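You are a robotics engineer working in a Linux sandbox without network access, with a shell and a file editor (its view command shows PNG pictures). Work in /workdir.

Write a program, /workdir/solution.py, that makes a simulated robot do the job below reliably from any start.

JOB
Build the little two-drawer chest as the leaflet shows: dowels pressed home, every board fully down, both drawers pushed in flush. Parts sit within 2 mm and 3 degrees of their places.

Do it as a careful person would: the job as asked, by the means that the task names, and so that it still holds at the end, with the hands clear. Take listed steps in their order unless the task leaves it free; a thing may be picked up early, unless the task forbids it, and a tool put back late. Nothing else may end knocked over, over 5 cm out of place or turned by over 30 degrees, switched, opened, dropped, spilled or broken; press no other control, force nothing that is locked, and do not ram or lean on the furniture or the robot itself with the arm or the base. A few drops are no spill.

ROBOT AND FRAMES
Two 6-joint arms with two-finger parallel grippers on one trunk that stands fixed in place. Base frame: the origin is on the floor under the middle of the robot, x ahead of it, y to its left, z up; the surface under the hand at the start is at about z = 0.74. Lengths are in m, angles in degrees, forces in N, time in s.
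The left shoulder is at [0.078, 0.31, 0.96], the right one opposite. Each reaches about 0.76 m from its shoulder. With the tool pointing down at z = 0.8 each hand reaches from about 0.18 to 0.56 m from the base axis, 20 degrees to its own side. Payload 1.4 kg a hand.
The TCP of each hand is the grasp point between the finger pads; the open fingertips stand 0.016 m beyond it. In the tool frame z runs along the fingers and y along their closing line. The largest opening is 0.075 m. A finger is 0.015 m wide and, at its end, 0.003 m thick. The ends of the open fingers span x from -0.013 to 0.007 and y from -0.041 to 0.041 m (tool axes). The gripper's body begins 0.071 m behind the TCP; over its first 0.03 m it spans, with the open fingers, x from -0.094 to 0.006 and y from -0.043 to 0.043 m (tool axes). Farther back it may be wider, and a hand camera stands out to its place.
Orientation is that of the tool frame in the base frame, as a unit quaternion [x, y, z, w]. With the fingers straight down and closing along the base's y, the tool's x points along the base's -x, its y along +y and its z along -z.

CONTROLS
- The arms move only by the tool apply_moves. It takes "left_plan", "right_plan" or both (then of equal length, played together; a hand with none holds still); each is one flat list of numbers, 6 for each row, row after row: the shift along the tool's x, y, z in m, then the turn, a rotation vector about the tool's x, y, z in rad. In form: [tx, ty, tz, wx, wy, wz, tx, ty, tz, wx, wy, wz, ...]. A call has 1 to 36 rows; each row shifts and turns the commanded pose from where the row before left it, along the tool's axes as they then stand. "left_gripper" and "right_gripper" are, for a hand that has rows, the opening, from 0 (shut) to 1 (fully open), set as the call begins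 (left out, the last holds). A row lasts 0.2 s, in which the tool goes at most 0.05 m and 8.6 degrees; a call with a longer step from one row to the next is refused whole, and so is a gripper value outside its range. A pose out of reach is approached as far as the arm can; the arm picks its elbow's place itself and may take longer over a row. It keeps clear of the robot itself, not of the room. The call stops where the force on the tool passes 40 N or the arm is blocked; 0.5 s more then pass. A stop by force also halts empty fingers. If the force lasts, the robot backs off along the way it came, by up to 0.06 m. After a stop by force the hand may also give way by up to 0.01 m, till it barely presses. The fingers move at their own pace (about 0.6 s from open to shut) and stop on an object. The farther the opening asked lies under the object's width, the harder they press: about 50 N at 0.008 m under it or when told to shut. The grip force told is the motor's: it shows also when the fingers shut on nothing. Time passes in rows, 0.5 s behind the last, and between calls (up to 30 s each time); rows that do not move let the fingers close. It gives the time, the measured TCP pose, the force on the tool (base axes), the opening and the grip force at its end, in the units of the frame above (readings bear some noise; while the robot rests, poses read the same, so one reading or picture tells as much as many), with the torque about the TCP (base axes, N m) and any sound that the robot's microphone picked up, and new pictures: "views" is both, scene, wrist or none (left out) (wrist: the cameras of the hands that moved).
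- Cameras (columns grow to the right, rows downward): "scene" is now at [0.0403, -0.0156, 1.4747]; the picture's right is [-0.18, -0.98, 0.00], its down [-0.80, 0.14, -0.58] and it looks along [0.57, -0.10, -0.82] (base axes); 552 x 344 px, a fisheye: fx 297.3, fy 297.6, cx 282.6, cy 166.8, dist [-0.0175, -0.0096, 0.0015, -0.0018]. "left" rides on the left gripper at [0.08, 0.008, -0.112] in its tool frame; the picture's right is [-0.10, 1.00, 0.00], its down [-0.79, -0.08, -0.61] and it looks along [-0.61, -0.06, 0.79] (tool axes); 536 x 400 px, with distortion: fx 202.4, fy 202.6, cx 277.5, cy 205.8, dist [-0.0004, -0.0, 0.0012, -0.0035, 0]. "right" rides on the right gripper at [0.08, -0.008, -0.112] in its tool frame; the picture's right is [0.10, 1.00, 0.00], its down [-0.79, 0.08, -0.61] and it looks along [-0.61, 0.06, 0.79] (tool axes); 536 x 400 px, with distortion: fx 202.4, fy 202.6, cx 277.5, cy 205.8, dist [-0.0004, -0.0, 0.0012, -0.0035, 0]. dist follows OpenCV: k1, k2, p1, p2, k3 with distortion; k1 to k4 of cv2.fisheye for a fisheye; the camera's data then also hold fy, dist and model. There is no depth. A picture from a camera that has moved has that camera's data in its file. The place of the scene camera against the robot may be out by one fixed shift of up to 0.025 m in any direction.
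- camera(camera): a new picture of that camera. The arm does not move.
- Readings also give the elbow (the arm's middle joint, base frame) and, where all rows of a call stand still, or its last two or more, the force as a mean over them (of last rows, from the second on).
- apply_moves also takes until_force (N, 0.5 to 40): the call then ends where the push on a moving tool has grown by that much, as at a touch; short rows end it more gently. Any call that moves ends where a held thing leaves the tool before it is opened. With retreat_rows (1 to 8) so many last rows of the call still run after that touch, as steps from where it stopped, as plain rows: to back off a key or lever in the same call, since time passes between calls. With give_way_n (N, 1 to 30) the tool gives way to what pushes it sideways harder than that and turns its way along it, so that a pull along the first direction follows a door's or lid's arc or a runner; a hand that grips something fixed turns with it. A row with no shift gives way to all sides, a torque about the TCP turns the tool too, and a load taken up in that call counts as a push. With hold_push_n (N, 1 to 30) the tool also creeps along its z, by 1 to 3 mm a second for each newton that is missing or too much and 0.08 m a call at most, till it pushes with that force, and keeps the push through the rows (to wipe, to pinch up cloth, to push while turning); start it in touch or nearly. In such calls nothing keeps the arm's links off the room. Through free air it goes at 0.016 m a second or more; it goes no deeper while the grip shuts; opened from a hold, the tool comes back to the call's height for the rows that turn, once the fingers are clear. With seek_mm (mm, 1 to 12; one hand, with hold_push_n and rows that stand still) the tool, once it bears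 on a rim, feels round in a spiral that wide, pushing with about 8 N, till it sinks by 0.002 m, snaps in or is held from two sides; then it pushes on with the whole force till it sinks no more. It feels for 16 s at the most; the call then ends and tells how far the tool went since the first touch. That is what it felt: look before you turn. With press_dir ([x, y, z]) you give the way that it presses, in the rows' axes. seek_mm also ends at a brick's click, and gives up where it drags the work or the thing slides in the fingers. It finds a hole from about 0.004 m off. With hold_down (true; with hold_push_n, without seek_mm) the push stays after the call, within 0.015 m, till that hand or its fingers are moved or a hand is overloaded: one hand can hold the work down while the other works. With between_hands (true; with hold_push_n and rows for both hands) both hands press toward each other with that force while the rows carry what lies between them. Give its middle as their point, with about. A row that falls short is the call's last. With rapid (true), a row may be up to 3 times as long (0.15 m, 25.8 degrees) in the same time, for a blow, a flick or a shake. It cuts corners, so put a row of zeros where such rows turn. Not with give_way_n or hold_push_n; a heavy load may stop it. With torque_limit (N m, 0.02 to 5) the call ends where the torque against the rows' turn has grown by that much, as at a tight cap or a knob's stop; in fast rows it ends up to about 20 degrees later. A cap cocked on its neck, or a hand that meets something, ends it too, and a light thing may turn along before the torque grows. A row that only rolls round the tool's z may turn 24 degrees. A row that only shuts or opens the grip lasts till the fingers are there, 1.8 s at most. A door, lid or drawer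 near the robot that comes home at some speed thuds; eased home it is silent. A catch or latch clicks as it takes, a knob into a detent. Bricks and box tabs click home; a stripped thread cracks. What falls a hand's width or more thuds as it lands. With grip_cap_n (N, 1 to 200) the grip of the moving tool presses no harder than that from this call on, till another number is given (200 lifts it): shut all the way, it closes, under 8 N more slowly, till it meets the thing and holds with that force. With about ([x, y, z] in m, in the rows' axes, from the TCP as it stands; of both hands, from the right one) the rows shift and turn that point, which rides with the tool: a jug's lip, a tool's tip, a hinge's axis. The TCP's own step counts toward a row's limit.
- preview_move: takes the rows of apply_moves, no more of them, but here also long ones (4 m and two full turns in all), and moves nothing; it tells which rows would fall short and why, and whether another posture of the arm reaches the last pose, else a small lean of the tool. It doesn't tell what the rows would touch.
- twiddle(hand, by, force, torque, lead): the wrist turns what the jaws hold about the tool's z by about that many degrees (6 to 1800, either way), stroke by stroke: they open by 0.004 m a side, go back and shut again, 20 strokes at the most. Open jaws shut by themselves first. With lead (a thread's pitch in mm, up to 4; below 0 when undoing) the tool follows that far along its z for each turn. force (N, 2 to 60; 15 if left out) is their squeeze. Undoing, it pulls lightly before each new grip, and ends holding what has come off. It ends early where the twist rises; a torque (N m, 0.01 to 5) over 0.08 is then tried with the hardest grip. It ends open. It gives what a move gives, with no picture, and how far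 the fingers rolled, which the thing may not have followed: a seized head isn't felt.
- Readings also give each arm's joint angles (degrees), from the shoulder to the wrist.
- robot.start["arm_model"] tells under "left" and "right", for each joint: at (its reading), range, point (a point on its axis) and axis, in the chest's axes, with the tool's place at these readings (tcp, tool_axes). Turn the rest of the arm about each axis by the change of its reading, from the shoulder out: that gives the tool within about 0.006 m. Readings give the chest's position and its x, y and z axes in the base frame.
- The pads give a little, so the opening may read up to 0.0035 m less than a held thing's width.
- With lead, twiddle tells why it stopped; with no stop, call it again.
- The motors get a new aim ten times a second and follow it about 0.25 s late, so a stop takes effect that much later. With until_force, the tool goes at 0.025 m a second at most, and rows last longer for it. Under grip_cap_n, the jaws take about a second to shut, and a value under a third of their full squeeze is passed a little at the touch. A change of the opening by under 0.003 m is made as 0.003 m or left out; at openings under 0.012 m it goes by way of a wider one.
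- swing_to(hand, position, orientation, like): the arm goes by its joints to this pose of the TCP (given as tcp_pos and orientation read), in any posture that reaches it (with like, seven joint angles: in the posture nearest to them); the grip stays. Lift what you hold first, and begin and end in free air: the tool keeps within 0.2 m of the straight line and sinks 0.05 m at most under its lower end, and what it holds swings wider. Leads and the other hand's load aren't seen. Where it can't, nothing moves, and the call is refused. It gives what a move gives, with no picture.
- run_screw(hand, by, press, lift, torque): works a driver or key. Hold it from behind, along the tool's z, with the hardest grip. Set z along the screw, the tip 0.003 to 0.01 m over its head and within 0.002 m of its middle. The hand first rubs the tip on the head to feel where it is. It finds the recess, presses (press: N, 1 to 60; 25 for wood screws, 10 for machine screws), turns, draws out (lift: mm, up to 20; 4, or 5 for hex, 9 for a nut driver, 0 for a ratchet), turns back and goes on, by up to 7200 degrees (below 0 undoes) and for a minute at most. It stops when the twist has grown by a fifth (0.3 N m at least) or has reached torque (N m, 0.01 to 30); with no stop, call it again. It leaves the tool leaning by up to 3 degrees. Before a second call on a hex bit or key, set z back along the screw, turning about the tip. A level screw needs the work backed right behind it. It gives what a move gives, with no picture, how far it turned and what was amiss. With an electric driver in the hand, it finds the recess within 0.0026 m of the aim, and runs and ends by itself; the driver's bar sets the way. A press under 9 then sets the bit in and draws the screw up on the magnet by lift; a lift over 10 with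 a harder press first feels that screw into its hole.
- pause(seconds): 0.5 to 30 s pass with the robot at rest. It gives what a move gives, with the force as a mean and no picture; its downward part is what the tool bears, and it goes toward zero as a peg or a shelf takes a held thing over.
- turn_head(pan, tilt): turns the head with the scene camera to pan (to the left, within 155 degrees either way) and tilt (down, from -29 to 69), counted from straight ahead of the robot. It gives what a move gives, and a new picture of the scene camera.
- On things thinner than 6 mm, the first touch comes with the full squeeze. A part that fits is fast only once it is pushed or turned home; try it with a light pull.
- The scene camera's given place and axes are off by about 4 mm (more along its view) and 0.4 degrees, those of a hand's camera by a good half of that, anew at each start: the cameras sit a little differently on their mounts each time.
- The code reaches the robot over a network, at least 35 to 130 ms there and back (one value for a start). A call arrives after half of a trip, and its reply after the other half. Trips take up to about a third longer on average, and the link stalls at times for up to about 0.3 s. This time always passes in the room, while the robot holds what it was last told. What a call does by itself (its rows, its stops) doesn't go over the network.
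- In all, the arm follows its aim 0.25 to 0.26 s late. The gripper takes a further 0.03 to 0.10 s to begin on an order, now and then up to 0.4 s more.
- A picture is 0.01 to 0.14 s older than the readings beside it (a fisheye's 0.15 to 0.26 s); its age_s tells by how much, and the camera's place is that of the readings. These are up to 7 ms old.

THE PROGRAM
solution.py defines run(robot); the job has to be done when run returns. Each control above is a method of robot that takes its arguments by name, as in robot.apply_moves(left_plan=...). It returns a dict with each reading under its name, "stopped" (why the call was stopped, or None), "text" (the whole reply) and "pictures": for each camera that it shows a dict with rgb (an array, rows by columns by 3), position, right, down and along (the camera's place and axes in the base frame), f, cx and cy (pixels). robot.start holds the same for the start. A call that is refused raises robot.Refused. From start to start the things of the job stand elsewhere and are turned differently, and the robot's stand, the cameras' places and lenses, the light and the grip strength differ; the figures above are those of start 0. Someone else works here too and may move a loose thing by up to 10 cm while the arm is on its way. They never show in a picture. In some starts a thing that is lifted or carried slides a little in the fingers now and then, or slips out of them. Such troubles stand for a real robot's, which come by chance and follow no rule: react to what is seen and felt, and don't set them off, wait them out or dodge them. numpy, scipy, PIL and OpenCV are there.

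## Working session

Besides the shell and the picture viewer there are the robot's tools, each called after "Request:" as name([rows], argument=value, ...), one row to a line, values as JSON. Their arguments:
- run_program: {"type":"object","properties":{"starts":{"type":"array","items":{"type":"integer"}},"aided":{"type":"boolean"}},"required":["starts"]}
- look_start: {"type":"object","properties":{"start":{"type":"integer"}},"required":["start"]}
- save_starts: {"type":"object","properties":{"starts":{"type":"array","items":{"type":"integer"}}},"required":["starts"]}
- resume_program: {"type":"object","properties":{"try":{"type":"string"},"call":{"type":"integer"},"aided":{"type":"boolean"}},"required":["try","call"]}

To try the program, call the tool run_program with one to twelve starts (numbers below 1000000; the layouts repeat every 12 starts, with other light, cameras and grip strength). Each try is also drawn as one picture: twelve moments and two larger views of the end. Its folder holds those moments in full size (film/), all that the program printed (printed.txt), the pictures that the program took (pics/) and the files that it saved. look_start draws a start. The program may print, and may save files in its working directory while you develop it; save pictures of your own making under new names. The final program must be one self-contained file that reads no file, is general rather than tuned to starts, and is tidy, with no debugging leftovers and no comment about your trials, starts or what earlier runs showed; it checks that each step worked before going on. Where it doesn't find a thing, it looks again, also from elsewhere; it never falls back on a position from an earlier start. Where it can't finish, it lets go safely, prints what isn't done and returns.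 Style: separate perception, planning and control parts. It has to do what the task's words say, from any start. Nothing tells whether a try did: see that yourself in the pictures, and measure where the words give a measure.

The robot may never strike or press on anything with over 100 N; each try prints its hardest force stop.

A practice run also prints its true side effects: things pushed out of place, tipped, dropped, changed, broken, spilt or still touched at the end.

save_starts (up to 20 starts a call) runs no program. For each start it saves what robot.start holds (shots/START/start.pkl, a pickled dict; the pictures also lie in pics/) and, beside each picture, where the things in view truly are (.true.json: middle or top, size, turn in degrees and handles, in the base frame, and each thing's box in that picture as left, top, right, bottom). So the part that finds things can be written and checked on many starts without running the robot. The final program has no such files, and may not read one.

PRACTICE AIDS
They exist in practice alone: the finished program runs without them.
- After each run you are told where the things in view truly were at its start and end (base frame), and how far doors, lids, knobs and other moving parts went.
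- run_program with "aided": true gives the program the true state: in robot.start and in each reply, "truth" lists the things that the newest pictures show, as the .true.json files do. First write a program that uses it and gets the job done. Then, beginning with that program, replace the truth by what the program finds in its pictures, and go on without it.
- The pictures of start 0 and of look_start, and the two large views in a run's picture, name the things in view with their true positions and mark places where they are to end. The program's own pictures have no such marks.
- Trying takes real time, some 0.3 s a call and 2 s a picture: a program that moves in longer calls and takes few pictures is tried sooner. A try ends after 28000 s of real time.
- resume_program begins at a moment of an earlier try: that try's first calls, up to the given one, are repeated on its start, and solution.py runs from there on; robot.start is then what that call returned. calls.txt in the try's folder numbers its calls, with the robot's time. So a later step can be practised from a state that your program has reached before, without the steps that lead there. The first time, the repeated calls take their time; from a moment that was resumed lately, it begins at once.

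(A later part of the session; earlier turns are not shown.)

```bash
cd /workdir; cat src/j_survey.py src/g_grips.py
```

```text
# ======================================================================================
# The job: finding the board and the loose parts
# ======================================================================================

BOARD_LEVEL = 0.749
DRAWER_AREA = (-0.185, 0.3, -0.37, 0.37)
DOWEL_AREA = (-0.2, 0.42, -0.42, 0.42)
# Tool places (x, y toward the hand's side, z) and attitudes (swing, tilt, roll) for the first pictures.
FIRST_VIEWS = [(-0.03, 0.1, 0.2, 0, 15, 0), (0, 0.06, 0.17, 0, 25, 50), (-0.02, 0.12, 0.16, 0, 20, -50),
               (-0.05, 0.08, 0.15, 30, 25, 0), (-0.03, 0.12, 0.16, -25, 25, 0)]


class Survey:
    """Finds out where the board, the hands and the loose parts are."""

    def __init__(self, rig):
        self.rig, self.world, self.cal, self.plan = rig, rig.world, rig.cal, rig.plan

    def begin(self):
        self.rig.follow({hand: np.linspace(self.rig.arms[hand].q, parked(hand), 8)[1:] for hand in HANDS}, 0.04)
        self.overview()
        for hand in HANDS:
            self.calibrate(hand)

    def scene(self):
        """A scene picture that is fitted to the board, and the board's pose as this camera has it."""
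        for pan, tilt in ((6, 55), (0, 50), (18, 58), (-10, 60)):
            picture = Picture(self.rig.call('turn_head', pan=pan, tilt=tilt)['pictures']['scene'])
            rough = find_board(picture, BOARD_LEVEL)
            if rough is not None:
                picture.pose, picture.cov = inverse(rough) @ picture.given, spread(15, 15, 15, 0.8, 0.8, 0.8)
                known = [part for part in self.world.parts() if not part.lost and not part.hand]
                picture.blockers = [self.world.room]
                refine([picture], known, [], picture.blockers)
                if picture.sound:
                    board = picture.given @ inverse(picture.pose)
                    return picture, pose([*board[:2, 3], BOARD_LEVEL], rot_z(heading(board)))
        raise Trouble('the work board is not in sight')

    def overview(self):
        """Places the board and the drawers by the scene camera."""
        picture, board = self.scene()
        self.cal.set_board(board, 15 * MM, 1.2 * DEG)
        self.add_drawers(picture)

    def relocate(self):
        """Finds the parts that are no longer where they were: from near by, or else over the whole board."""
        self.rig.park(*HANDS)
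        for part in self.world.lost():
            if part not in self.world.drawers:
                self.look_for(part)
        self.rig.park(*HANDS)
        picture = self.scene()[0]
        self.world.drawers = [drawer for drawer in self.world.drawers if drawer not in self.world.lost()]
        self.add_drawers(picture)
        for part in self.world.lost():
            if not self.recognise(picture, part, 0.5):
                raise Trouble(f'the {part.name} is nowhere to be seen')

    def look_for(self, part):
        """Looks from well above at the place that a lost part was taken from, and at the one where it was last."""
        for place in (part.taken_from, part.pose):
            part.pose, points = place, apply(place, part.shell(0.03))
            part.doubt(4 * RESTING)
            picture = self.look_at(points, np.ones(len(points)), floor=0.14)
            if not part.lost or picture and picture.sound and self.recognise(picture, part, 0.65):
                return

    def recognise(self, picture, part, share):
        """Tries a lost part in a picture at all places to which it may have gone or leant, and tells if it was found."""
        places = [shifted(part.pose, (x, y, 0)) for x, y in itertools.product(np.arange(-0.1, 0.11, 0.025), repeat=2)]
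        places += [part.pose @ pose((x, 0, 0), rot_x(lean * DEG)) for x in (0, -0.015, 0.015) for lean in (-10, 10, -22, 22)]
        place = track_down(picture, part, self.world.besides(part), places, spread(10, 10, 3, 2, 2, 8), share)
        if place is not None:
            part.pose, part.lost = place, False
            part.doubt(spread(3, 3, 3, 1, 1, 2))
        return place is not None

    def shift_board(self, board, shift, turn):
        self.world.room.pose = inverse(board) @ self.cal.board() @ self.world.room.pose
        self.cal.set_board(board, shift, turn)
        self.rig.carry()

    def add_drawers(self, picture):
        masks = []
        for _ in range(4):
            picture.solids, picture.free = Solids(self.world.parts() + masks), None
            place = spot_drawer(picture, DRAWER_AREA) if len(self.world.drawers) < 2 else None
            if place is None:
                break
            drawer = make_drawer(place)
            drawer.doubt(spread(5, 5, 2, 1.5, 1.5, 4))
            (self.world.drawers if confirm(picture, drawer, self.world.parts()) else masks).append(drawer)
            drawer.rest(0)
            drawer.stir(2)

    def calibrate(self, hand):
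        side = 1 if hand == 'left' else -1
        sound, offsets = 0, []
        for x, y, z, swing, tilt, roll in FIRST_VIEWS:
            place = np.array([x, side * y, z])
            outward = unit((place - apply(inverse(self.cal.board()), SHOULDER[hand])) * [1, 1, 0])
            R = tool_axes(np.arctan2(outward[1], outward[0]) - side * swing * DEG, tilt * DEG, roll * DEG)
            tools = np.array([pose(place - back * outward, R) for back in np.arange(0, 0.25, 0.01)])
            reachable = joint_room(self.cal.joints(hand, tools)) > 3 * DEG
            if reachable.any():
                self.rig.travel(hand, tools[reachable.argmax()], FULL_OPENING)
                picture = self.rig.look(hand)[0][0]
                sound += picture.sound
                offsets.append(spot_fingers(picture, self.rig.arms[hand].width, self.cal.fingers[hand]))
        self.rig.park(hand)
        offsets = [offset for offset in offsets if offset is not None]
        if sound < 3 or not offsets:
            raise Trouble(f'the {hand} camera does not make out the board and the fingers')
        self.cal.fingers[hand] = self.cal.fingers[hand] @ step_pose(np.median(offsets, axis=0))

    def look_at(self, points, weights, floor=0.0):
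        """Takes the picture that shows most of some weighted points, with the fingers over a floor; None if no hand can."""
        views = {hand: self.plan.view(hand, points, weights, floor) for hand in HANDS}
        hand = max(HANDS, key=lambda hand: views[hand][1])
        if views[hand][0] is None:
            return None
        self.rig.go(hand, views[hand][0])
        return self.rig.look(hand)[0][0]

    def watch(self, part, way):
        """Posts the free hand where its camera shows the chest and a held part on its way there."""
        hand = other(part.hand)
        tool = self.plan.vantage(hand, part, way)[0]
        if tool is not None:
            self.rig.travel(hand, tool)
            self.rig.onlooker = hand
        self.rig.look(part.hand)

    def inspect(self, part):
        """Measures how a part stands on the chest, and tells if it was seen."""
        views = {hand: self.plan.vantage(hand, part) for hand in HANDS}
        hand = min(HANDS, key=lambda hand: views[hand][1])
        if views[hand][0] is None:
            raise Trouble(f'no hand can look at the {part.name}')
        self.rig.go(hand, views[hand][0])
        part.stir(0.5)
        return part in self.rig.look(hand)[1]

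    def under_top(self):
        """What a dowel can lie on if it has rolled under the loose top, and the area there."""
        top = self.world.top
        return self.plan.things([top]), np.repeat(top.pose[:2, 3], 2) + [-0.085, 0.085, -0.155, 0.155]

    def update_dowels(self, picture, area=DOWEL_AREA):
        """Strikes out the loose dowels that a picture does not show where it should, and enters the new ones."""
        if not picture.sound:
            return
        counts = picture.counts
        for dowel in self.world.loose_dowels():
            looked, found = counts.get(dowel, (0, 0))
            buried = Solids(self.world.besides(dowel)).distance(dowel.pose[None, :3, 3]).min() < 0.001
            if buried or looked >= 10 and found < 0.45 * looked:
                self.world.dowels.remove(dowel)
        picture.solids, picture.free = Solids(self.world.parts() + picture.blockers[1:]), None
        for place in spot_dowels(picture, self.plan.things(), area) + spot_dowels(picture, *self.under_top()):
            dowel = make_dowel(place)
            dowel.doubt(spread(1, 1, 3, 3, 3, 1) if stands(dowel) else spread(2, 2, 0.4, 2, 2, 8))
            if confirm(picture, dowel, self.world.parts()) and stands_out(picture, dowel):
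                axis, eye = apply(dowel.pose, [[0, 0, z] for z in (-0.008, 0, 0.008)]), picture.pose[:3, 3]
                twice = self.world.dowels and np.isfinite(Solids(self.world.dowels).cast(eye, axis - eye)[0]).any()
                # Next to a drawer, wood counts as a dowel only if the drawer itself has been made out.
                walled = any(Solids([drawer]).distance(axis).min() < (0.002 if looked < 1.7 * found else 0.02)
                             for drawer, (looked, found) in counts.items() if drawer in self.world.drawers)
                before = axis + np.linspace(0, 0.03, 7)[:, None, None] * unit(eye - axis)
                fitted = Solids([self.world.chest.pegs()]).distance(before).min() < 0.005
                if not (twice or walled or fitted) and Solids(self.world.parts()).distance(axis).max() > 0.002:
                    self.world.dowels.append(dowel)

    def look_round(self, hand, place):
        """Looks for dowels round a place, from where a hand is, and tells if any has come or gone."""
        known = list(self.world.dowels)
        self.update_dowels(self.rig.look(hand)[0][0], np.repeat(place[:2, 3], 2) + [-0.07, 0.07, -0.07, 0.07])
        return self.world.dowels != known

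    def still_there(self, dowel):
        """Takes another look at a loose dowel, and strikes it out unless it shows."""
        points = apply(dowel.pose, dowel.shell()) + 0.002 * UP
        picture = self.look_at(points, np.ones(len(points)))
        if picture is not None and not stands_out(picture, dowel):
            self.world.dowels.remove(dowel)
        return dowel in self.world.dowels

    def find_dowels(self, wanted, near=None, views=12):
        """Looks round, first near the holder or a given point, until so many loose dowels are known."""
        layers = resting_places(self.plan.things(), DOWEL_AREA, 0.008), resting_places(*self.under_top(), 0.02)
        points = np.vstack([points[open_] for points, open_ in layers])
        middle = np.c_[np.clip(points[:, 0], -0.12, 0.3), np.full(len(points), HOLDER_Y * MM)] if near is None else near[:2]
        weights = np.exp(-np.linalg.norm(points[:, :2] - middle, axis=1) / 0.05) * np.where(points[:, 2] > 0.03, 0.1, 1)
        for _ in range(views):
            if len(self.world.loose_dowels()) >= wanted:
                break
            some = self.plan.random.choice(len(points), 700, p=weights / weights.sum())
            picture = self.look_at(points[some], np.ones(len(some)))
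            weights[some] *= 0.1 if picture is None else 0.7
            if picture is not None:
                weights *= 1.02 - np.minimum(1, 1.5 * sight(picture, points)[1])
                self.update_dowels(picture)


# ======================================================================================
# Planning: ways to hold the parts
# ======================================================================================

TIP_CORNERS = np.array([[FINGER_FRONT, 0, 16], [FINGER[0, 1], 0, 16]]) * MM
TIP_MIDDLE = TIP_CORNERS.mean(axis=0)
FLIP = pose(R=rot_x(np.pi))
DOWEL_END = np.array([0, 0, 0.015])
PAD_DEPTH = 0.0033
NUDGE = 0.025
FINGER_TAPER = 11.3 * DEG
# For each tilt of the hand, the middle and the half length of the pad's stretch that meets a lying dowel.
PAD_CHORD = np.array([(-28, -8, 8), (-15, -2.9, 8.6), (0, -1.7, 7.6), (15, 0.4, 6.3), (30, 3.8, 3.8), (45, 6, 3.3)])


class Grips:
    """Tool poses in some part's frame, with their merits, the hand's opening and the width to be held."""

    def __init__(self, opening, options, width=0.0):
        self.opening, self.options, self.width = opening, options, width
        self.tools = np.reshape([tool for tool, _ in options], (-1, 4, 4))
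        self.merits = np.array([merit for _, merit in options])

    def __add__(self, more):
        return Grips(self.opening, self.options + more.options, self.width)

    def only(self, wanted):
        return Grips(self.opening, list(itertools.compress(self.options, wanted)), self.width)


def tips_at(point, R, x, opening=0.0):
    """The tool pose with this x of the fingertips over a point and their lowest corner level with it."""
    over = R @ [x, 0, TIP]
    lowest = (TIP_CORNERS @ R[2]).min() - abs(R[2, 1]) * (opening / 2 + FINGER[0, 2] * MM)
    return pose(point - np.r_[over[:2], lowest], R)


def axial_grip(lean, overlap):
    """Pose in the tool frame of a dowel that is held by so much of its length, with its z pointing out."""
    R = rot_y(lean)
    pad = TIP_MIDDLE - [0.002, 0, 0.007]
    return pose(pad + R[:, 2] * (((TIP_CORNERS - pad) @ R[:, 2]).max() + DOWEL_END[2] - overlap), R)


def spun(T, count=24):
    """A pose turned about its own z by equal steps."""
    return np.array([T @ pose(R=rot_z(a)) for a in np.linspace(0, 2 * np.pi, count, endpoint=False)])


def stands(dowel):
    return abs(dowel.pose[2, 2]) > 0.8


def standing_grips(point, overlap, leans):
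    """Ways to hold a dowel by its upper end while it stands with its middle at a point; the first lean is the best."""
    return Grips(0.02, [(tool, -abs(lean - leans[0]) / 5) for lean in leans
                        for tool in spun(pose(point) @ FLIP) @ inverse(axial_grip(lean * DEG, overlap))])


def free_end_grips(place):
    """Ways to take a lying dowel that leave one of its ends free."""
    middle, axis = place[:3, 3], place[:3, 2]
    turns = [(way, tilt, tool_axes(np.arctan2(way[1], way[0]), tilt * DEG)) for way in (axis, -axis) for tilt in (0, 8, 16)]
    # A dowel that escapes shoots off by its free end, which should not point at the table's front edge.
    return Grips(0.018, [(tips_at(middle + 0.0045 * way - [0, 0, PAD_DEPTH], R, FINGER_FRONT * MM),
                          -abs(tilt - 5) / 20 - ramp(0.2 * way[0] - middle[0], 0.12, 0.25)) for way, tilt, R in turns])


def plumb(tool, grip, foot):
    """The tool pose near a given one at which the held dowel stands upright with its foot at a point."""
    axis = tool[:3, :3] @ grip[:3, 2]
    turn = np.cross(axis, [0, 0, -1])
    R = rot_about(turn / np.sinc(np.arccos(np.clip(-axis[2], -1, 1)) / np.pi)) @ tool[:3, :3]
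    return pose(foot - R @ apply(grip, DOWEL_END), R)


def clamped(grip, lengthwise):
    """A dowel's pose in the tool frame once the shut fingers have drawn it in line, with z toward its free end."""
    axis = np.array([0.0, 1, 0]) if lengthwise else unit(grip[:3, 2] * [1, 0, 1])
    middle = grip[:3, 3] * [1, 0, 1]
    axis = axis if axis @ (middle - TIP_MIDDLE + [0.002, 0, 0.004]) >= 0 else -axis
    across = np.array([1.0, 0, 0]) if lengthwise else np.array([axis[2], 0, -axis[0]])
    return pose(middle, np.c_[across, np.cross(axis, across), axis])


def squeeze_grip(dowel, settings):
    """Any closing of the fingers on a lying dowel: its tool poses, opening, tolerance and merit.

    The settings are the azimuth, tilt and lean of the hand, the dowel's offsets along and across
    the pads, and the spare opening.
    """
    azimuth, tilt, lean, along, across, spare = settings
    R = rot_z(azimuth) @ rot_x(lean) @ tool_axes(0, tilt)
    axis = np.abs(dowel.pose[:3, 2] @ rot_z(azimuth))
    skew = np.arctan2(axis[1], axis[0])
    opening = 0.008 * axis[0] + 0.029 * axis[1] + spare
    middle, half = (np.interp(tilt / DEG, PAD_CHORD[:, 0], PAD_CHORD[:, i]) * MM for i in (1, 2))
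    point = dowel.pose[:3, 3] + rot_z(azimuth) @ [along, across, -PAD_DEPTH]
    tolerance = min(spare / 2 - abs(across) + 0.001, half - abs(along) + 0.001 + 0.008 * axis[0] ** 2)
    shallow = abs(np.sin(lean)) * (opening / 2 + 0.003 + 0.015 * axis[1])
    # A dowel that lies askew has to swing round between the pads, and shoots off if their stretch is short.
    swing = np.interp(skew / DEG, [0, 25, 50, 58, 74, 81, 90], [0, 0.4, 2, 4, 4, 0.6, 0.2]) * (1 + 1.5 * ramp(tilt / DEG, 25, 42))
    merit = -swing - abs(tilt) - (shallow / 0.0014) ** 2
    return [tips_at(point, R, middle, opening)], opening, tolerance, merit - abs(along) / 0.012


def nudge_stroke(dowel, azimuth, tilt, roll, aside):
    """The poses between which the straight edge of the shut fingers pushes a lying dowel."""
    R = tool_axes(azimuth, tilt, roll)
    way = unit(R[:, 0] * [1, 1, 0])
    start = dowel.pose[:3, 3] - way * (0.01 + 0.012 * abs(dowel.pose[:3, 2] @ way)) + aside * np.cross(UP, way)
    behind = 0.005 * np.sin(tilt) * R[:, 2] * [1, 1, 0]
    tool = tips_at(start + behind - [0, 0, 0.003], R, FINGER_FRONT * MM)
    return np.array([tool, shifted(tool, (NUDGE + 0.006) * way)])


def rake_stroke(dowel, azimuth, tilt, side):
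    """The poses between which the shut fingers, laid flat over a lying dowel, drag it back.

    A dowel that lies across the stroke rolls toward the tips, so the stroke ends before it gets there.
    """
    R, outward = tool_axes(azimuth, tilt, side * 90 * DEG), rot_z(azimuth)[:, 0]
    skew = np.arccos(abs(dowel.pose[:3, 2] @ outward))
    crest = dowel.pose[:3, 3] + 0.0036 * UP + outward * (0.0016 + np.cos(skew) * min(0.013, 0.007 / np.sin(skew + 1e-6)))
    overhang = 0.0058 / np.cos(tilt + FINGER_TAPER)
    flat = [-0.002, -np.sign(R[2, 1]) * (FINGER[0, 2] * MM + FINGER_TAPER * overhang), TIP - overhang]
    tool = pose(crest - R @ flat, R)
    return np.array([tool, shifted(tool, -outward * (1.9 * (overhang - 0.004) + 0.014 * np.cos(skew) ** 4))])


def wall_grips(start, end, depth, width, tilts=(-24, -12, 0, 12, 20, 28, 36), leans=(0,), spacing=12.5):
    """Ways to take a wall from above, between two points of its upper edge, the middle being best; all lengths in millimetres."""
    length = np.linalg.norm(np.subtract(end, start))
    start, end = np.array(start) * MM, np.array(end) * MM
    options = []
    for way, tilt, lean in itertools.product((end - start, start - end), tilts, leans):
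        R = rot_z(np.arctan2(way[1], way[0])) @ rot_x(lean * DEG) @ tool_axes(0, tilt * DEG)
        for share in np.linspace(0, 1, 2 * int(length / spacing / 2) + 1):
            point = start + share * (end - start) - [0, 0, depth * MM]
            merit = -abs(tilt - 8) / 20 - abs(lean) / 2 - abs(share - 0.5) * length / 40
            options.append((pose(point - R @ TIP_MIDDLE, R), merit))
    return Grips((width + 11) * MM, options, width * MM)


def touches(point, way, tilts=(0, 10, 20, 30)):
    """Ways to put the tips of the shut fingers to a point, for pushing along a direction."""
    turns = [tool_axes(azimuth * DEG, tilt * DEG, roll * DEG)
             for azimuth in range(-90, 91, 15) for tilt in tilts for roll in (-90, -45, 0, 45, 90)]
    return Grips(0.0, [(pose(point - R @ TIP_MIDDLE - way * np.abs(R[:, 0] @ way) * 0.006, R), 8 * (R[:, 2] @ way - 1))
                       for R in turns])


def front_touches(point):
    """Ways to lay the broad end of the shut fingers across a point of the chest's front."""
    turns = [(tool_axes(0, tilt * DEG, roll * DEG), tilt) for tilt in (22, 28, 34, 40, 46) for roll in (-90, 90)]
    edges = [TIP_MIDDLE + [0, np.sign(R[0, 1]) * FINGER[0, 2] * MM, 0] for R, _ in turns]
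    return Grips(0.0, [(pose(point - R @ edge, R), -abs(tilt - 30) / 20) for (R, tilt), edge in zip(turns, edges)])


UPRIGHT_GRIPS = wall_grips((-31, 0, 75), (19, 0, 75), 20, 15)
BACK_GRIPS = wall_grips((-100, 0, 73), (100, 0, 73), 18, 3, tilts=(-12, 0, 12, 20, 28, 34, 40))
TOP_GRIPS = wall_grips((61.5, -60, 40), (61.5, 60, 40), 20, 12)
FRONT_GRIPS = wall_grips((4, -25, 73), (4, 25, 73), 18, 8)
DRAWER_GRIPS = (FRONT_GRIPS + wall_grips((116.2, -25, 63), (116.2, 25, 63), 18, 5)
                + wall_grips((35, -52.6, 63), (85, -52.6, 63), 18, 5) + wall_grips((35, 52.6, 63), (85, 52.6, 63), 18, 5))
KNOB_GRIPS = wall_grips((-18, 0, 47), (-17, 0, 47), 11, 17, tilts=(28, 36, 44, 52))
# What each hand can take hold of to slide the work board: the dowel holder, and the pairs of clips.
HANDLES = {'right': [wall_grips((-105, HOLDER_Y, 11.3), (105, HOLDER_Y, 11.3), 8, 30, tilts=(0, 10, 20, 30), leans=(0, -7, 7))],
           'left': [wall_grips((side * x - 5, y, 16), (side * x + 5, y, 16), 7, 2 * half + 12,
                               tilts=(0, 6, 12, 16, 20, 24), spacing=5)
                    for y, x, half in RACKS for side in (-1, 1)]}
```

```bash
cd /workdir; diff runs/040_start140/solution.py runs/041_start152/solution.py | grep -v '^[0-9]' | cut -c1-170 | head -230
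```

```text
<     boxes = [(0, 7.8, -55.1, 55.1, 0.5, 72.8, PINK), (7.8, 116.5, -55.1, -50.2, 0, 62.8, WOOD), (7.8, 116.5, 50.2, 55.1, 0, 62.8, WOOD),
---
>     boxes = [(0, 7.8, -55.1, 55.1, 0.5, 72.8, PINK),
>              (7.8, 116.5, -55.1, -50.2, 0, 62.8, WOOD), (7.8, 116.5, 50.2, 55.1, 0, 62.8, WOOD),
<         (265, 600, -900, 900, TABLE, 260, OTHER), (-215, 270, 395, 900, TABLE, 70, OTHER), (-215, 270, -900, -395, TABLE, 70, OTHER)])
---
>         (265, 600, -900, 900, TABLE, 260, OTHER),
>         (-215, 270, 395, 900, TABLE, 70, OTHER), (-215, 270, -900, -395, TABLE, 70, OTHER)])
<     for round_number in range(4):
---
>     for _ in range(4):
<         for lo, hi, colour in part.boxes + [box for box in part.bulk if box[2] == OTHER]:
---
>         for lo, hi, _ in part.boxes + [box for box in part.bulk if box[2] == OTHER]:
<     """The pose, near one of some places, at which a picture shows most of a part's outline; None unless that is well over a share of it."""
---
>     """The pose near one of some places at which a picture shows most of a part's outline, well over a share of it; or None."""
<             options.append((pose(point - R @ TIP_MIDDLE, R), -abs(tilt - 8) / 20 - abs(lean) / 2 - abs(share - 0.5) * length / 40))
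---
>             merit = -abs(tilt - 8) / 20 - abs(lean) / 2 - abs(share - 0.5) * length / 40
>             options.append((pose(point - R @ TIP_MIDDLE, R), merit))
<     return Grips(0.0, [(pose(point - R @ TIP_MIDDLE - way * np.abs(R[:, 0] @ way) * 0.006, R), 8 * (R[:, 2] @ way - 1)) for R in turns])
---
>     return Grips(0.0, [(pose(point - R @ TIP_MIDDLE - way * np.abs(R[:, 0] @ way) * 0.006, R), 8 * (R[:, 2] @ way - 1))
>                        for R in turns])
<            'left': [wall_grips((side * x - 5, y, 16), (side * x + 5, y, 16), 7, 2 * half + 12, tilts=(0, 6, 12, 16, 20, 24), spacing=5)
---
>            'left': [wall_grips((side * x - 5, y, 16), (side * x + 5, y, 16), 7, 2 * half + 12,
>                                tilts=(0, 6, 12, 16, 20, 24), spacing=5)
<     BOXES = make_hand('', 0, None).boxes
<     HAND = np.vstack([surface(lo, hi, min(0.005 + 0.2 * (TIP - hi[2]), 0.017)) for lo, hi, _ in BOXES])
<     OPENS = np.vstack([np.tile([0, np.sign(lo[1] + hi[1]) / 2, 0], (len(surface(lo, hi, min(0.005 + 0.2 * (TIP - hi[2]), 0.017))), 1))
<                        for lo, hi, _ in BOXES])
---
>     PATCHES = [surface(lo, hi, min(0.005 + 0.2 * (TIP - hi[2]), 0.017)) for lo, hi, _ in make_hand('', 0, None).boxes]
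>     HAND = np.vstack(PATCHES)
>     # How each of these points moves as the hand opens.
>     OPENS = np.vstack([np.tile([0, np.sign(patch[:, 1].min() + patch[:, 1].max()) / 2, 0], (len(patch), 1)) for patch in PATCHES])
<         lower = np.zeros(self.margin.shape + (3,))
<         lower[:, 2] = self.margin
<         return np.min([(self.solids.distance(self.cloud(raised(tools, up), opening) - lower, 0.01, 8) - self.margin / 2).min(axis=-1)
<                        for up in (0, 0.025)], axis=0)
---
>         clouds = [self.cloud(raised(tools, up), opening) - self.margin[:, None] * UP for up in (0, 0.025)]
>         return np.min([(self.solids.distance(cloud, 0.01, 8) - self.margin / 2).min(axis=-1) for cloud in clouds], axis=0)
<         """The least room between the arms while one goes through some joint angles, and the other stays or goes through its own."""
---
>         """The least room between the arms while one goes through some joint angles, and the other stays or does so too."""
>     def leeway(self, choice, ignore=()):
>         return Space(self.things(ignore)).leeway(choice.tool, choice.opening)
> 
<         """Places, the nearest first, where a drawer or the loose top is out of the way of a point, and grips for taking it there."""
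---
>         """Places, the nearest first, where a drawer or the loose top is out of a point's way, and grips to take it there."""
<             grips, places = TOP_GRIPS, [pose((x, y, 0.025)) for x in (-0.13, -0.115, -0.1, -0.085) for y in np.arange(-0.05, 0.051, 0.01)]
---
>             grips = TOP_GRIPS
>             places = [pose((x, y, 0.025)) for x in (-0.13, -0.115, -0.1, -0.085) for y in np.arange(-0.05, 0.051, 0.01)]
<         """Two grips, back to back, for a long wall: one to take it up, and one for the other hand to take it through its goals."""
---
>         """Two grips, back to back, for a long wall: one to take it up, one for the other hand to take it through its goals."""
<         return places[max(free, key=lambda i: round(min(self.between(part.hand, giving[i], [taking[i], raised(taking[i], 0.05)]), 0.005), 3))]
---
>         gaps = [self.between(part.hand, giving[i], [taking[i], raised(taking[i], 0.05)]) for i in free]
>         return places[free[np.argmax(np.minimum(gaps, 0.005).round(3))]]
<             return max((ways.merits + self.ease(hand, np.array(places)[:, None] @ ways.tools).sum(axis=0)).max() for hand in HANDS)
---
>             tools = np.array(places)[:, None] @ ways.tools
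>             return max((ways.merits + self.ease(hand, tools).sum(axis=0)).max() for hand in HANDS)
> 
>         def promise(stage):
>             return rough(grips, [part.pose, stage]) + rough(last_grips, [stage, *goals])
<         for stage in sorted(self.vacant(part, stages), key=lambda stage: -rough(grips, [part.pose, stage]) - rough(last_grips, [stage, *goals]))[:6]:
---
>         for stage in sorted(self.vacant(part, stages), key=promise, reverse=True)[:6]:
<         return self.search(hand, dowel, lambda settings: squeeze_grip(dowel, settings), [-3.5, -28 * DEG, -10 * DEG, -0.008, -0.003, 0.004],
<                            [3.5, 50 * DEG, 10 * DEG, 0.008, 0.003, 0.011], ignore)
---
>         low, high = [-3.5, -28 * DEG, -10 * DEG, -0.008, -0.003, 0.004], [3.5, 50 * DEG, 10 * DEG, 0.008, 0.003, 0.011]
>         return self.search(hand, dowel, lambda settings: squeeze_grip(dowel, settings), low, high, ignore)
<             gain = np.max(gains * np.interp(strokes, [0, 1, 1.5, 7], [0, 1, 0.5, 0.25]), where=open_, initial=0) if open_[2] else -1
---
>             weights = np.interp(strokes, [0, 1, 1.5, 7], [0, 1, 0.5, 0.25])
>             gain = np.max(gains * weights, where=open_, initial=0) if open_[2] else -1
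<         """The tool pose for letting go of a held dowel on the loose top, and its place there, where a hand can take it by one end."""
---
>         """The tool pose for laying a held dowel on the loose top, and its place there, where a hand can take it by one end."""
<                 place = pose([*held[i, :2, 3], spots[0, 2] + 0.004], rot_z(np.arctan2(held[i, 1, 2], held[i, 0, 2])) @ rot_y(np.pi / 2))
---
>                 R = rot_z(np.arctan2(held[i, 1, 2], held[i, 0, 2])) @ rot_y(np.pi / 2)
>                 place = pose([*held[i, :2, 3], spots[0, 2] + 0.004], R)
<                 score = scores[i] + np.max(picks.merits + self.ease(picker, picks.tools) + safety(space.leeway(picks.tools, 0.018) - 0.005))
---
>                 leeways = space.leeway(picks.tools, picks.opening) - 0.005
>                 score = scores[i] + np.max(picks.merits + self.ease(picker, picks.tools) + safety(leeways))
<         options = self.viewpoints(hand, points, np.ones(len(points)), self.things() + busy + list(map(part.at, (part.pose, *way))))
---
>         obstacles = self.things() + busy + [part.at(place) for place in (part.pose, *way)]
>         options = self.viewpoints(hand, points, np.ones(len(points)), obstacles)
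<         """Takes a hand to some joint angles along a free way, and tells if it got there; if wary, it stops short of a tight spot."""
---
>         """Takes a hand to some joint angles by a free way, and tells if it got there; if wary, it stops before a tight spot."""
>             before = self.plan.space(hand).clearance(tool, self.arms[hand].width)
>             if self.plan.space(hand).clearance(tool, self.arms[hand].width) < min(before - 0.002, 0):
>                 raise Trouble(f'something is in the way of the {hand} hand')
>         rows = {hand + '_plan': [0.0] * 6 * 20}
<             self.call('apply_moves', hold_push_n=force, press_dir=(-self.tool(hand)[2, :3]).tolist(), **{hand + '_plan': [0.0] * 6 * 20})
---
>             self.call('apply_moves', hold_push_n=force, press_dir=(-self.tool(hand)[2, :3]).tolist(), **rows)
<         """Takes the picture that shows most of some weighted points, with the fingers over a floor; None if no hand can look there."""
---
>         """Takes the picture that shows most of some weighted points, with the fingers over a floor; None if no hand can."""
<             if looked >= 10 and found < 0.45 * looked:
---
>             buried = Solids(self.world.besides(dowel)).distance(dowel.pose[None, :3, 3]).min() < 0.001
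>             if buried or looked >= 10 and found < 0.45 * looked:
<                 fitted = Solids([self.world.chest.pegs()]).distance(axis + np.linspace(0, 0.03, 7)[:, None, None] * unit(eye - axis)).min() < 0.005
---
>                 before = axis + np.linspace(0, 0.03, 7)[:, None, None] * unit(eye - axis)
>                 fitted = Solids([self.world.chest.pegs()]).distance(before).min() < 0.005
<         self.line_up(part.hand, lambda: base.pose @ place @ inverse(part.grip), 0, apply(part.grip, point), way, within, turn, tries)
---
>         point = apply(part.grip, point)
>         self.line_up(part.hand, lambda: base.pose @ place @ inverse(part.grip), 0, point, way, within, turn, tries)
<             if Space(self.plan.things()).leeway(choice.tool, choice.opening) > 0.002:
---
>             if self.plan.leeway(choice) > 0.002:
<         """The worth of the loose dowel that is best taken next, the dowel, the way to take it, and whether that is a mere squeeze."""
---
>         """The worth of the loose dowel that is best taken next, the dowel, the way to take it, and if that is a mere squeeze."""
<                 worth = choice.score - 2.5 * squeeze - 1.5 * (not direct and not squeeze) + 2 * stands(dowel) - 2 * self.missed(dowel)
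---
>                 detour = 2.5 if squeeze else 0 if direct else 1.5
>                 worth = choice.score - detour + 2 * stands(dowel) - 2 * self.missed(dowel)
<             pushes = [(self.plan.nudge(hand, loose), loose) for loose in self.world.loose_dowels() for hand in HANDS if not stands(loose)]
---
>             pushes = [(self.plan.nudge(hand, loose), loose)
>                       for loose in self.world.loose_dowels() for hand in HANDS if not stands(loose)]
<         """Moves a drawer or the top aside if that makes a dowel much easier to take, and tells if there was such a move to try."""
---
>         """Moves a drawer or the top aside if that makes a dowel much easier to take, and tells if there was such a move."""
<             if Solids([part]).distance(np.array([dowel.pose[:3, 3] for dowel in self.world.loose_dowels()] + [9 * UP]), 0.1).min() < 0.07:
---
>             if any(Solids([part]).distance(dowel.pose[None, :3, 3], 0.1)[0] < 0.07 for dowel in self.world.loose_dowels()):
<         planned = dowel.pose
---
>         planned, leeway = dowel.pose, self.plan.leeway(choice, [dowel])
<         changed = self.survey.look_round(choice.hand, planned)
---
>         changed = self.survey.look_round(choice.hand, planned) or self.plan.leeway(choice, [dowel]) < min(leeway - 0.0015, 0.003)
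<         """Moves a board that rests on its pegs round a small circle until it has sunk to a height; this also rights pegs that lean."""
---
>         """Moves a board that rests on its pegs round a small circle until it has sunk to a height; this rights pegs that lean."""
<             except MISHAPS:
---
>             except MISHAPS as trouble:
>                 print('Trying again:', str(trouble).split(';')[0])
<         """The pose nearest to a goal to which the hands can slide the work board with holds that score enough; None if that is hardly a move."""
---
>         """The pose nearest to a goal to which holds that score enough can slide the work board; None if that is hardly a move."""
<             self.persist(lambda: self.bench.slide_board(self.next_stop(goal, least)), lambda: self.next_stop(goal, least) is None, 3, 6)
---
>             self.persist(lambda: self.bench.slide_board(self.next_stop(goal, least)),
>                          lambda: self.next_stop(goal, least) is None, 3, 6)
< import pickle,sys,os,glob,time
< np.set_printoptions(precision=4, suppress=True, linewidth=200)
< def overlay(pic,sc=2,crop=None,txt=''):
<     im=cv2.resize(np.clip(pic.rgb,0,255).astype(np.uint8)[...,::-1],None,fx=sc,fy=sc,interpolation=cv2.INTER_CUBIC)
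<     o=getattr(pic,'outline',None)
<     if o is not None:
<         for px,t in zip(o.pixels,o.trust):
<             a,b=((px+0.5)*sc-0.5)*16; cv2.line(im,tuple(a.astype(int)),tuple(b.astype(int)),(0,255,0) if t>0.4 else (0,0,255),1,cv2.LINE_AA,4)
<     if pic.hand: im=im[::-1,::-1].copy()
<     if crop: x,y,w,h=[int(c*sc) for c in crop]; im=im[y:y+h,x:x+w].copy()
<     cv2.putText(im,txt,(5,15),0,0.5,(0,255,255),1)
<     return im
< def montage(ims,cols,out='/tmp/a.png'):
<     H=max(i.shape[0] for i in ims);W=max(i.shape[1] for i in ims)
<     ims=[cv2.copyMakeBorder(i,0,H-i.shape[0],0,W-i.shape[1],0) for i in ims]
<     while len(ims)%cols: ims.append(np.zeros_like(ims[0]))
<     cv2.imwrite(out,np.vstack([np.hstack(ims[r:r+cols]) for r in range(0,len(ims),cols)]))
< def truth_board(L):
<     tb=[t for e in L for t in e[2].get('truth',[]) if 'plinth' in t['name']][0]
<     return pose([tb['centre'][0],tb['centre'][1],0.749],rot_z((tb['yaw']+90)*DEG))@pose([-0.085,0,0])
< def load_log(run):
<     L=pickle.load(open(f'runs/{run}/log.pkl','rb'))
<     for c in ('left','right','scene'):
<         files=sorted(glob.glob(f'runs/{run}/pics/*_{c}.png'),key=lambda f:int(os.path.basename(f).split('_')[0])); ps=[e[2]['pictures'][c] for e in L if c in e[2].get('
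<         for p,f in zip(ps,files if len(files)==len(ps) else files[len(files)-len(ps):]): p['file']=f
<     return L
< def with_rgb(run,i,r):
<     r=dict(r); r['pictures']={c:dict(p,rgb=cv2.imread(p['file'])[...,::-1]) for c,p in r.get('pictures',{}).items()}; return r
< class Replay:
<     def __init__(s,run): s.run=run; s.L=load_log(run); s.i=0; s.start=with_rgb(run,0,s.L[0][2])
<     def __getattr__(s,name):
<         def f(**k):
<             s.i+=1; assert s.L[s.i][0]==name,(s.i,name,s.L[s.i][0]); return with_rgb(s.run,s.i,s.L[s.i][2])
<         return f
< def scatter(x,y,c,xl,yl,title,n=300):
<     im=np.full((n,n,3),255,np.uint8); f=lambda v,l:((np.asarray(v)-l[0])/(l[1]-l[0])*n).astype(int)
<     cv2.line(im,(int(f(0,xl)),0),(int(f(0,xl)),n),(200,200,200)); cv2.line(im,(0,n-int(f(0,yl))),(n,n-int(f(0,yl))),(200,200,200))
<     col=cv2.applyColorMap(np.clip((c-c.min())/(np.ptp(c)+1e-9)*255,0,255).astype(np.uint8)[:,None],cv2.COLORMAP_JET)[:,0]
<     for a,b,k in zip(f(x,xl),f(y,yl),col): cv2.circle(im,(int(a),n-int(b)),1,k.tolist(),-1)
<     cv2.putText(im,f'{title} {xl}{yl}',(3,12),0,0.36,(0,0,0),1); cv2.rectangle(im,(0,0),(n-1,n-1),(0,0,0)); return im
< import types,traceback
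< def register():
<     m=types.ModuleType(Part.__module__); m.__dict__.update(globals()); sys.modules[Part.__module__]=m
< def strip(r):
<     o=dict(r); o.pop('text',None)
<     if 'pictures' in o: o['pictures']={c:{k:v for k,v in p.items() if k!='rgb'} for c,p in o['pictures'].items()}
<     return o
< LOGF=None
< def say(*a):
<     global LOGF
<     LOGF=LOGF or open('log.txt','a'); print(f'[{P.n} {P.t:.0f}s]',*a,file=LOGF,flush=True)
< class Probe:
<     def __init__(s,robot): s.robot=robot; s.start=robot.start; s.Refused=robot.Refused; s.n=0; s.t=0; s.log=[('start',{},strip(s.start))]; s.truth={}; s.note(s.start); 
<     def note(s,r):
<         s.t=r.get('t',s.t); s.force={h:np.round(r.get(h+'_wrist_force',[0,0,0])).astype(int).tolist() for h in HANDS}
<         if 'truth' in r: s.truth=r['truth']
<     def __getattr__(s,name):
<         if name.startswith('__'): raise AttributeError(name)
<         def f(**k):
<             s.n+=1; r=getattr(s.robot,name)(**k); s.log.append((name,k,strip(r))); s.note(r)
<             odd={a:b for a,b in r.items() if a=='heard' or ' hand' in a or 'went since' in a or (a=='stopped' and b)}
<             if odd: say('  !',odd)
<             return r
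<         return f
< class Pk(pickle.Pickler):
<     def persistent_id(s,o): return 'robot' if isinstance(o,Probe) else None
```

```bash
cd /workdir; cat dev/hooks.py dev/y3.py dev/y6.py; tail -n 12 runs/041_start152/calls.txt | cut -c1-200; tail -n 12 runs/041_start154/calls.txt | cut -c1-200
```

```text
def show(d): return mm(d.pose[:3,3])
def pose_txt(T): return mm(T[:3,3]),(rotvec(T[:3,:3])/DEG).round(1).tolist()
def rel(s,p): return pose_txt(inverse(s.world.chest.pose)@p.pose)
def hooks():
    for n in ('lay_out','hand_over','insert','drive'):
        wrap(Dowelling,n,before=lambda s,*a,n=n:say('==',n,*[(d.hand,mm(d.grip[:3,3]),d.grip[:3,2].round(2).tolist(),mm(s.overlap(d))) for d in a[:1]],*a[1:2]))
    for n in ('pick','nudge'):
        wrap(Dowelling,n,before=lambda s,d,c,*a,n=n:say('==',n,show(d),true_of(d)[0],c.hand,round(c.score,1),*a,'known',len(s.world.loose_dowels()),'empty',len(s.empty)))
    wrap(Survey,'find_dowels',lambda s,r,*a,**k:say('dowels',[(show(d),true_of(d)[0]) for d in s.world.loose_dowels()]))
    wrap(Rig,'set_fingers',lambda s,r,h,o,**k:say('fingers',h[0],mm(o),mm(r),'tip',mm(apply(s.tool(h),TIP_MIDDLE))))
    wrap(Rig,'press',lambda s,r,h,*a,**k:say('press',h[0],a,r,P.force[h],mm(apply(s.tool(h),TIP_MIDDLE)),[pose_txt(d.pose) for d in s.world.parts() if d.hand]))
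    def bd(s,r,d,start,f):
        foot=apply(d.pose,DOWEL_END); h=min(s.empty,key=lambda h:np.linalg.norm(s.mouth(h)-foot))
        say('bear',d.hand[0],f,'foot',mm(foot-s.mouth(h)),'tilt',(d.pose[:2,2]/DEG).round(1).tolist(),P.force[d.hand],s.rig.snaps,'true',true_of(d),true_of(s.world.chest))
    wrap(Dowelling,'bear_down',bd)
    def lk(s,r,*h):
        if 'insert' in [sys._getframe(i).f_code.co_name for i in (2,3)] and sys._getframe(2).f_code.co_name in ('insert','g'):
            d=s.world.load(h[0]); foot=apply(inverse(s.world.chest.pose)@d.pose,DOWEL_END)/MM; hole=min(HOLES,key=lambda h:np.linalg.norm(foot[:2]-h))
            say('entry',d.hand[0],(foot-[*hole,17]).round(1).tolist(),'tilt',(d.pose[:2,2]/DEG).round(1).tolist(),P.force[d.hand],true_of(d),true_of(s.world.chest))
    wrap(Rig,'look',lk)
    wrap(Bench,'take',before=lambda s,p,c,*a:say('== take',p.name,pose_txt(p.pose),true_of(p),c.hand,round(c.score,1),mm(c.tool[:3,3]),c.tool[:3,2].round(2)))
    wrap(Bench,'pass_on',before=lambda s,p,c:say('== pass_on',p.name,c.hand,round(c.score,1),mm(c.tool[:3,3]),c.tool[:3,2].round(2)))
    wrap(Bench,'set_down',before=lambda s,p,T:say('== set_down',p.name,pose_txt(T)))
    wrap(Bench,'hover',lambda s,r,p,*a,**k:say('hover',p.name,rel(s,p),true_of(p),'q',(s.rig.arms[p.hand].q/DEG).round().tolist()))
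    wrap(Bench,'push_down',before=lambda s,p,f:say('== push_down',mm(p),f))
    wrap(Carcass,'misfit',lambda s,r,p,*a:say('== misfit',p.name,mm(r),rel(s,p),true_of(p),'chest',pose_txt(s.chest.pose),true_of(s.chest)))
    wrap(Carcass,'lower',lambda s,r,p,pl,h,*a:say('lower',p.name,mm(h),'stays',mm(r),rel(s,p),P.force[p.hand]))
    wrap(Planner,'vantage',lambda s,r,h,p,*a:say('vantage',h[0],p.name,mm(r[1]),r[0] is not None and mm((r[0]@inverse(s.cal.fingers[h]))[:3,3])))
    wrap(Survey,'relocate',lambda s,r:say('== relocated',[(p.name,pose_txt(p.pose)) for p in s.world.drawers+[s.world.top]]),lambda s:say('== relocate',[p.name for p in s.world.parts() if p.lost]))
    wrap(Drawers,'push',before=lambda s,p,proud:say('== push',mm(proud),rel(s,p),true_of(p),true_of(s.chest)))
    wrap(Drawers,'pull',before=lambda s,p:say('== pull',rel(s,p),true_of(p),true_of(s.chest)))
    wrap(Chest,'join',before=lambda s,p,T:say('== join',p.name,pose_txt(inverse(s.pose)@p.pose),true_of(p),pose_txt(s.pose),true_of(s)))
    wrap(Bench,'slide_board',lambda s,r,g:say('== slid',mm(g[:2,3]),mm(s.cal.board()[:2,3]),true_board() is not None and pose_txt(true_board())))
    wrap(Rig,'glide',lambda s,r,h,*a,**k:[say('glide',d.name,pose_txt(inverse(s.world.chest.pose)@d.pose) if d.name=='drawer' else mm(apply(inverse(s.world.chest.pose)@d.pose,BACK_FEET)-np.array([0.057,0,0.092])),P.force[h]) for d in s.world.parts() if d.hand==h and d.name in ('drawer','back') and len(a)>1 and a[1]<0.005])
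    wrap(Rig,'follow',lambda s,r,paths,*a,**k:len(paths)==2 and s.world.room and say('both',[mm(s.tool(h)[:3,3]) for h in HANDS],P.force))
    wrap(Rig,'move',lambda s,r,h,*a,**k:r or say('wary',h[0],mm(s.tool(h)[:3,3])))
    wrap(Job,'next_stop',lambda s,r,g,*a:say('next_stop',mm(g[:2,3]),r is not None and mm(r[:2,3]),[round(s.rig.plan.handle(h,np.eye(4)).score,1) for h in HANDS]))
    wrap(Job,'recover',before=lambda s:say('== recover','' if sys.exc_info()[0] is Trouble else traceback.format_exc()))
    wrap(Survey,'recognise',lambda s,r,pic,p,*a:say('== recognise',p.name,pic.hand,r,pose_txt(p.pose),true_of(p)))
    wrap(Survey,'still_there',lambda s,r,d:say('== still_there',show(d),r))
    wrap(Rig,'forget_command',before=lambda s,*h:len(h)==1 and sys._getframe(2).f_code.co_name=='move' and say('DESYNC',h,((s.arms[h[0]].command-s.arms[h[0]].q)/DEG).round(1)))
def stages(robot,names,ck=None):
    instrument(robot); hooks(); name=''
    try:
        job=load(ck) if ck else Job(P)
        if not ck: job.survey.begin()
        for name in names:
            (getattr(job,name) if isinstance(name,str) else lambda:name(job))(); name=getattr(name,'__name__',name); keep(job,name); print(name,P.n,round(P.t),end='; ')
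    except Exception: say(traceback.format_exc()); print('FAILED',name,traceback.format_exc()[-200:])
    finally: finish()
def run(robot): stages(robot,['set_dowels','stand_uprights','fit_back','put_top_on','slide_drawers_in','put_board_back',lambda j:j.rig.park(*HANDS)])
_mount=Carcass.mount
def mount(s,part,place,pegs):
    if not hasattr(part,'spoilt'):
        part.spoilt=1; a=np.random.default_rng(P.n).uniform(0,6.28); off=0.003*rot_z(a)[:,0]; say('== spoil',mm(off))
        s.bench.bring(part,s.chest.pose@raised(place,pegs+0.02)); s.bench.hover(part,s.chest,raised(shifted(place,off),pegs+0.0025))
        s.lower(part,shifted(place,1.7*off),pegs-0.008,0.002); s.rig.relax(part.hand); s.rig.rise(part.hand,0.012)
        say('== tilts',[min(t['tilt'],180-t['tilt']) for t in P.truth if t['name']=='fluted dowel'])
    return _mount(s,part,place,pegs)
Carcass.mount=mount
import os
def run(robot):
    t=robot.start['t']; ck=min(('034_start122','034_start124','034_start117','034_start119'),key=lambda r:abs(pickle.load(open(f'/workdir/runs/{r}/log.pkl','rb'))[pickle_n(r)][2]['t']-t))
    stages(robot,['stand_uprights','fit_back','put_top_on'],ck=ck+'/set_dowels')
def pickle_n(r): return int([l for l in open(f'/workdir/runs/{r}/log.txt') if 'checkpoint set_dowels' in l][0][1:].split()[0])
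941 1899.0 s apply_moves
942 1900.6 s apply_moves
943 1901.6 s apply_moves
944 1906.4 s apply_moves
945 1907.2 s apply_moves
946 1909.0 s apply_moves
947 1910.0 s apply_moves
948 1912.2 s apply_moves
949 1913.2 s apply_moves
950 1915.5 s apply_moves
951 1923.4 s apply_moves
952 1927.9 s apply_moves
871 1754.2 s apply_moves
872 1761.5 s apply_moves
873 1763.1 s apply_moves
874 1763.8 s apply_moves
875 1765.3 s apply_moves
876 1766.0 s apply_moves
877 1769.8 s apply_moves
878 1770.8 s apply_moves
879 1773.0 s apply_moves
880 1776.8 s apply_moves
881 1777.5 s apply_moves
882 1789.4 s apply_moves
```

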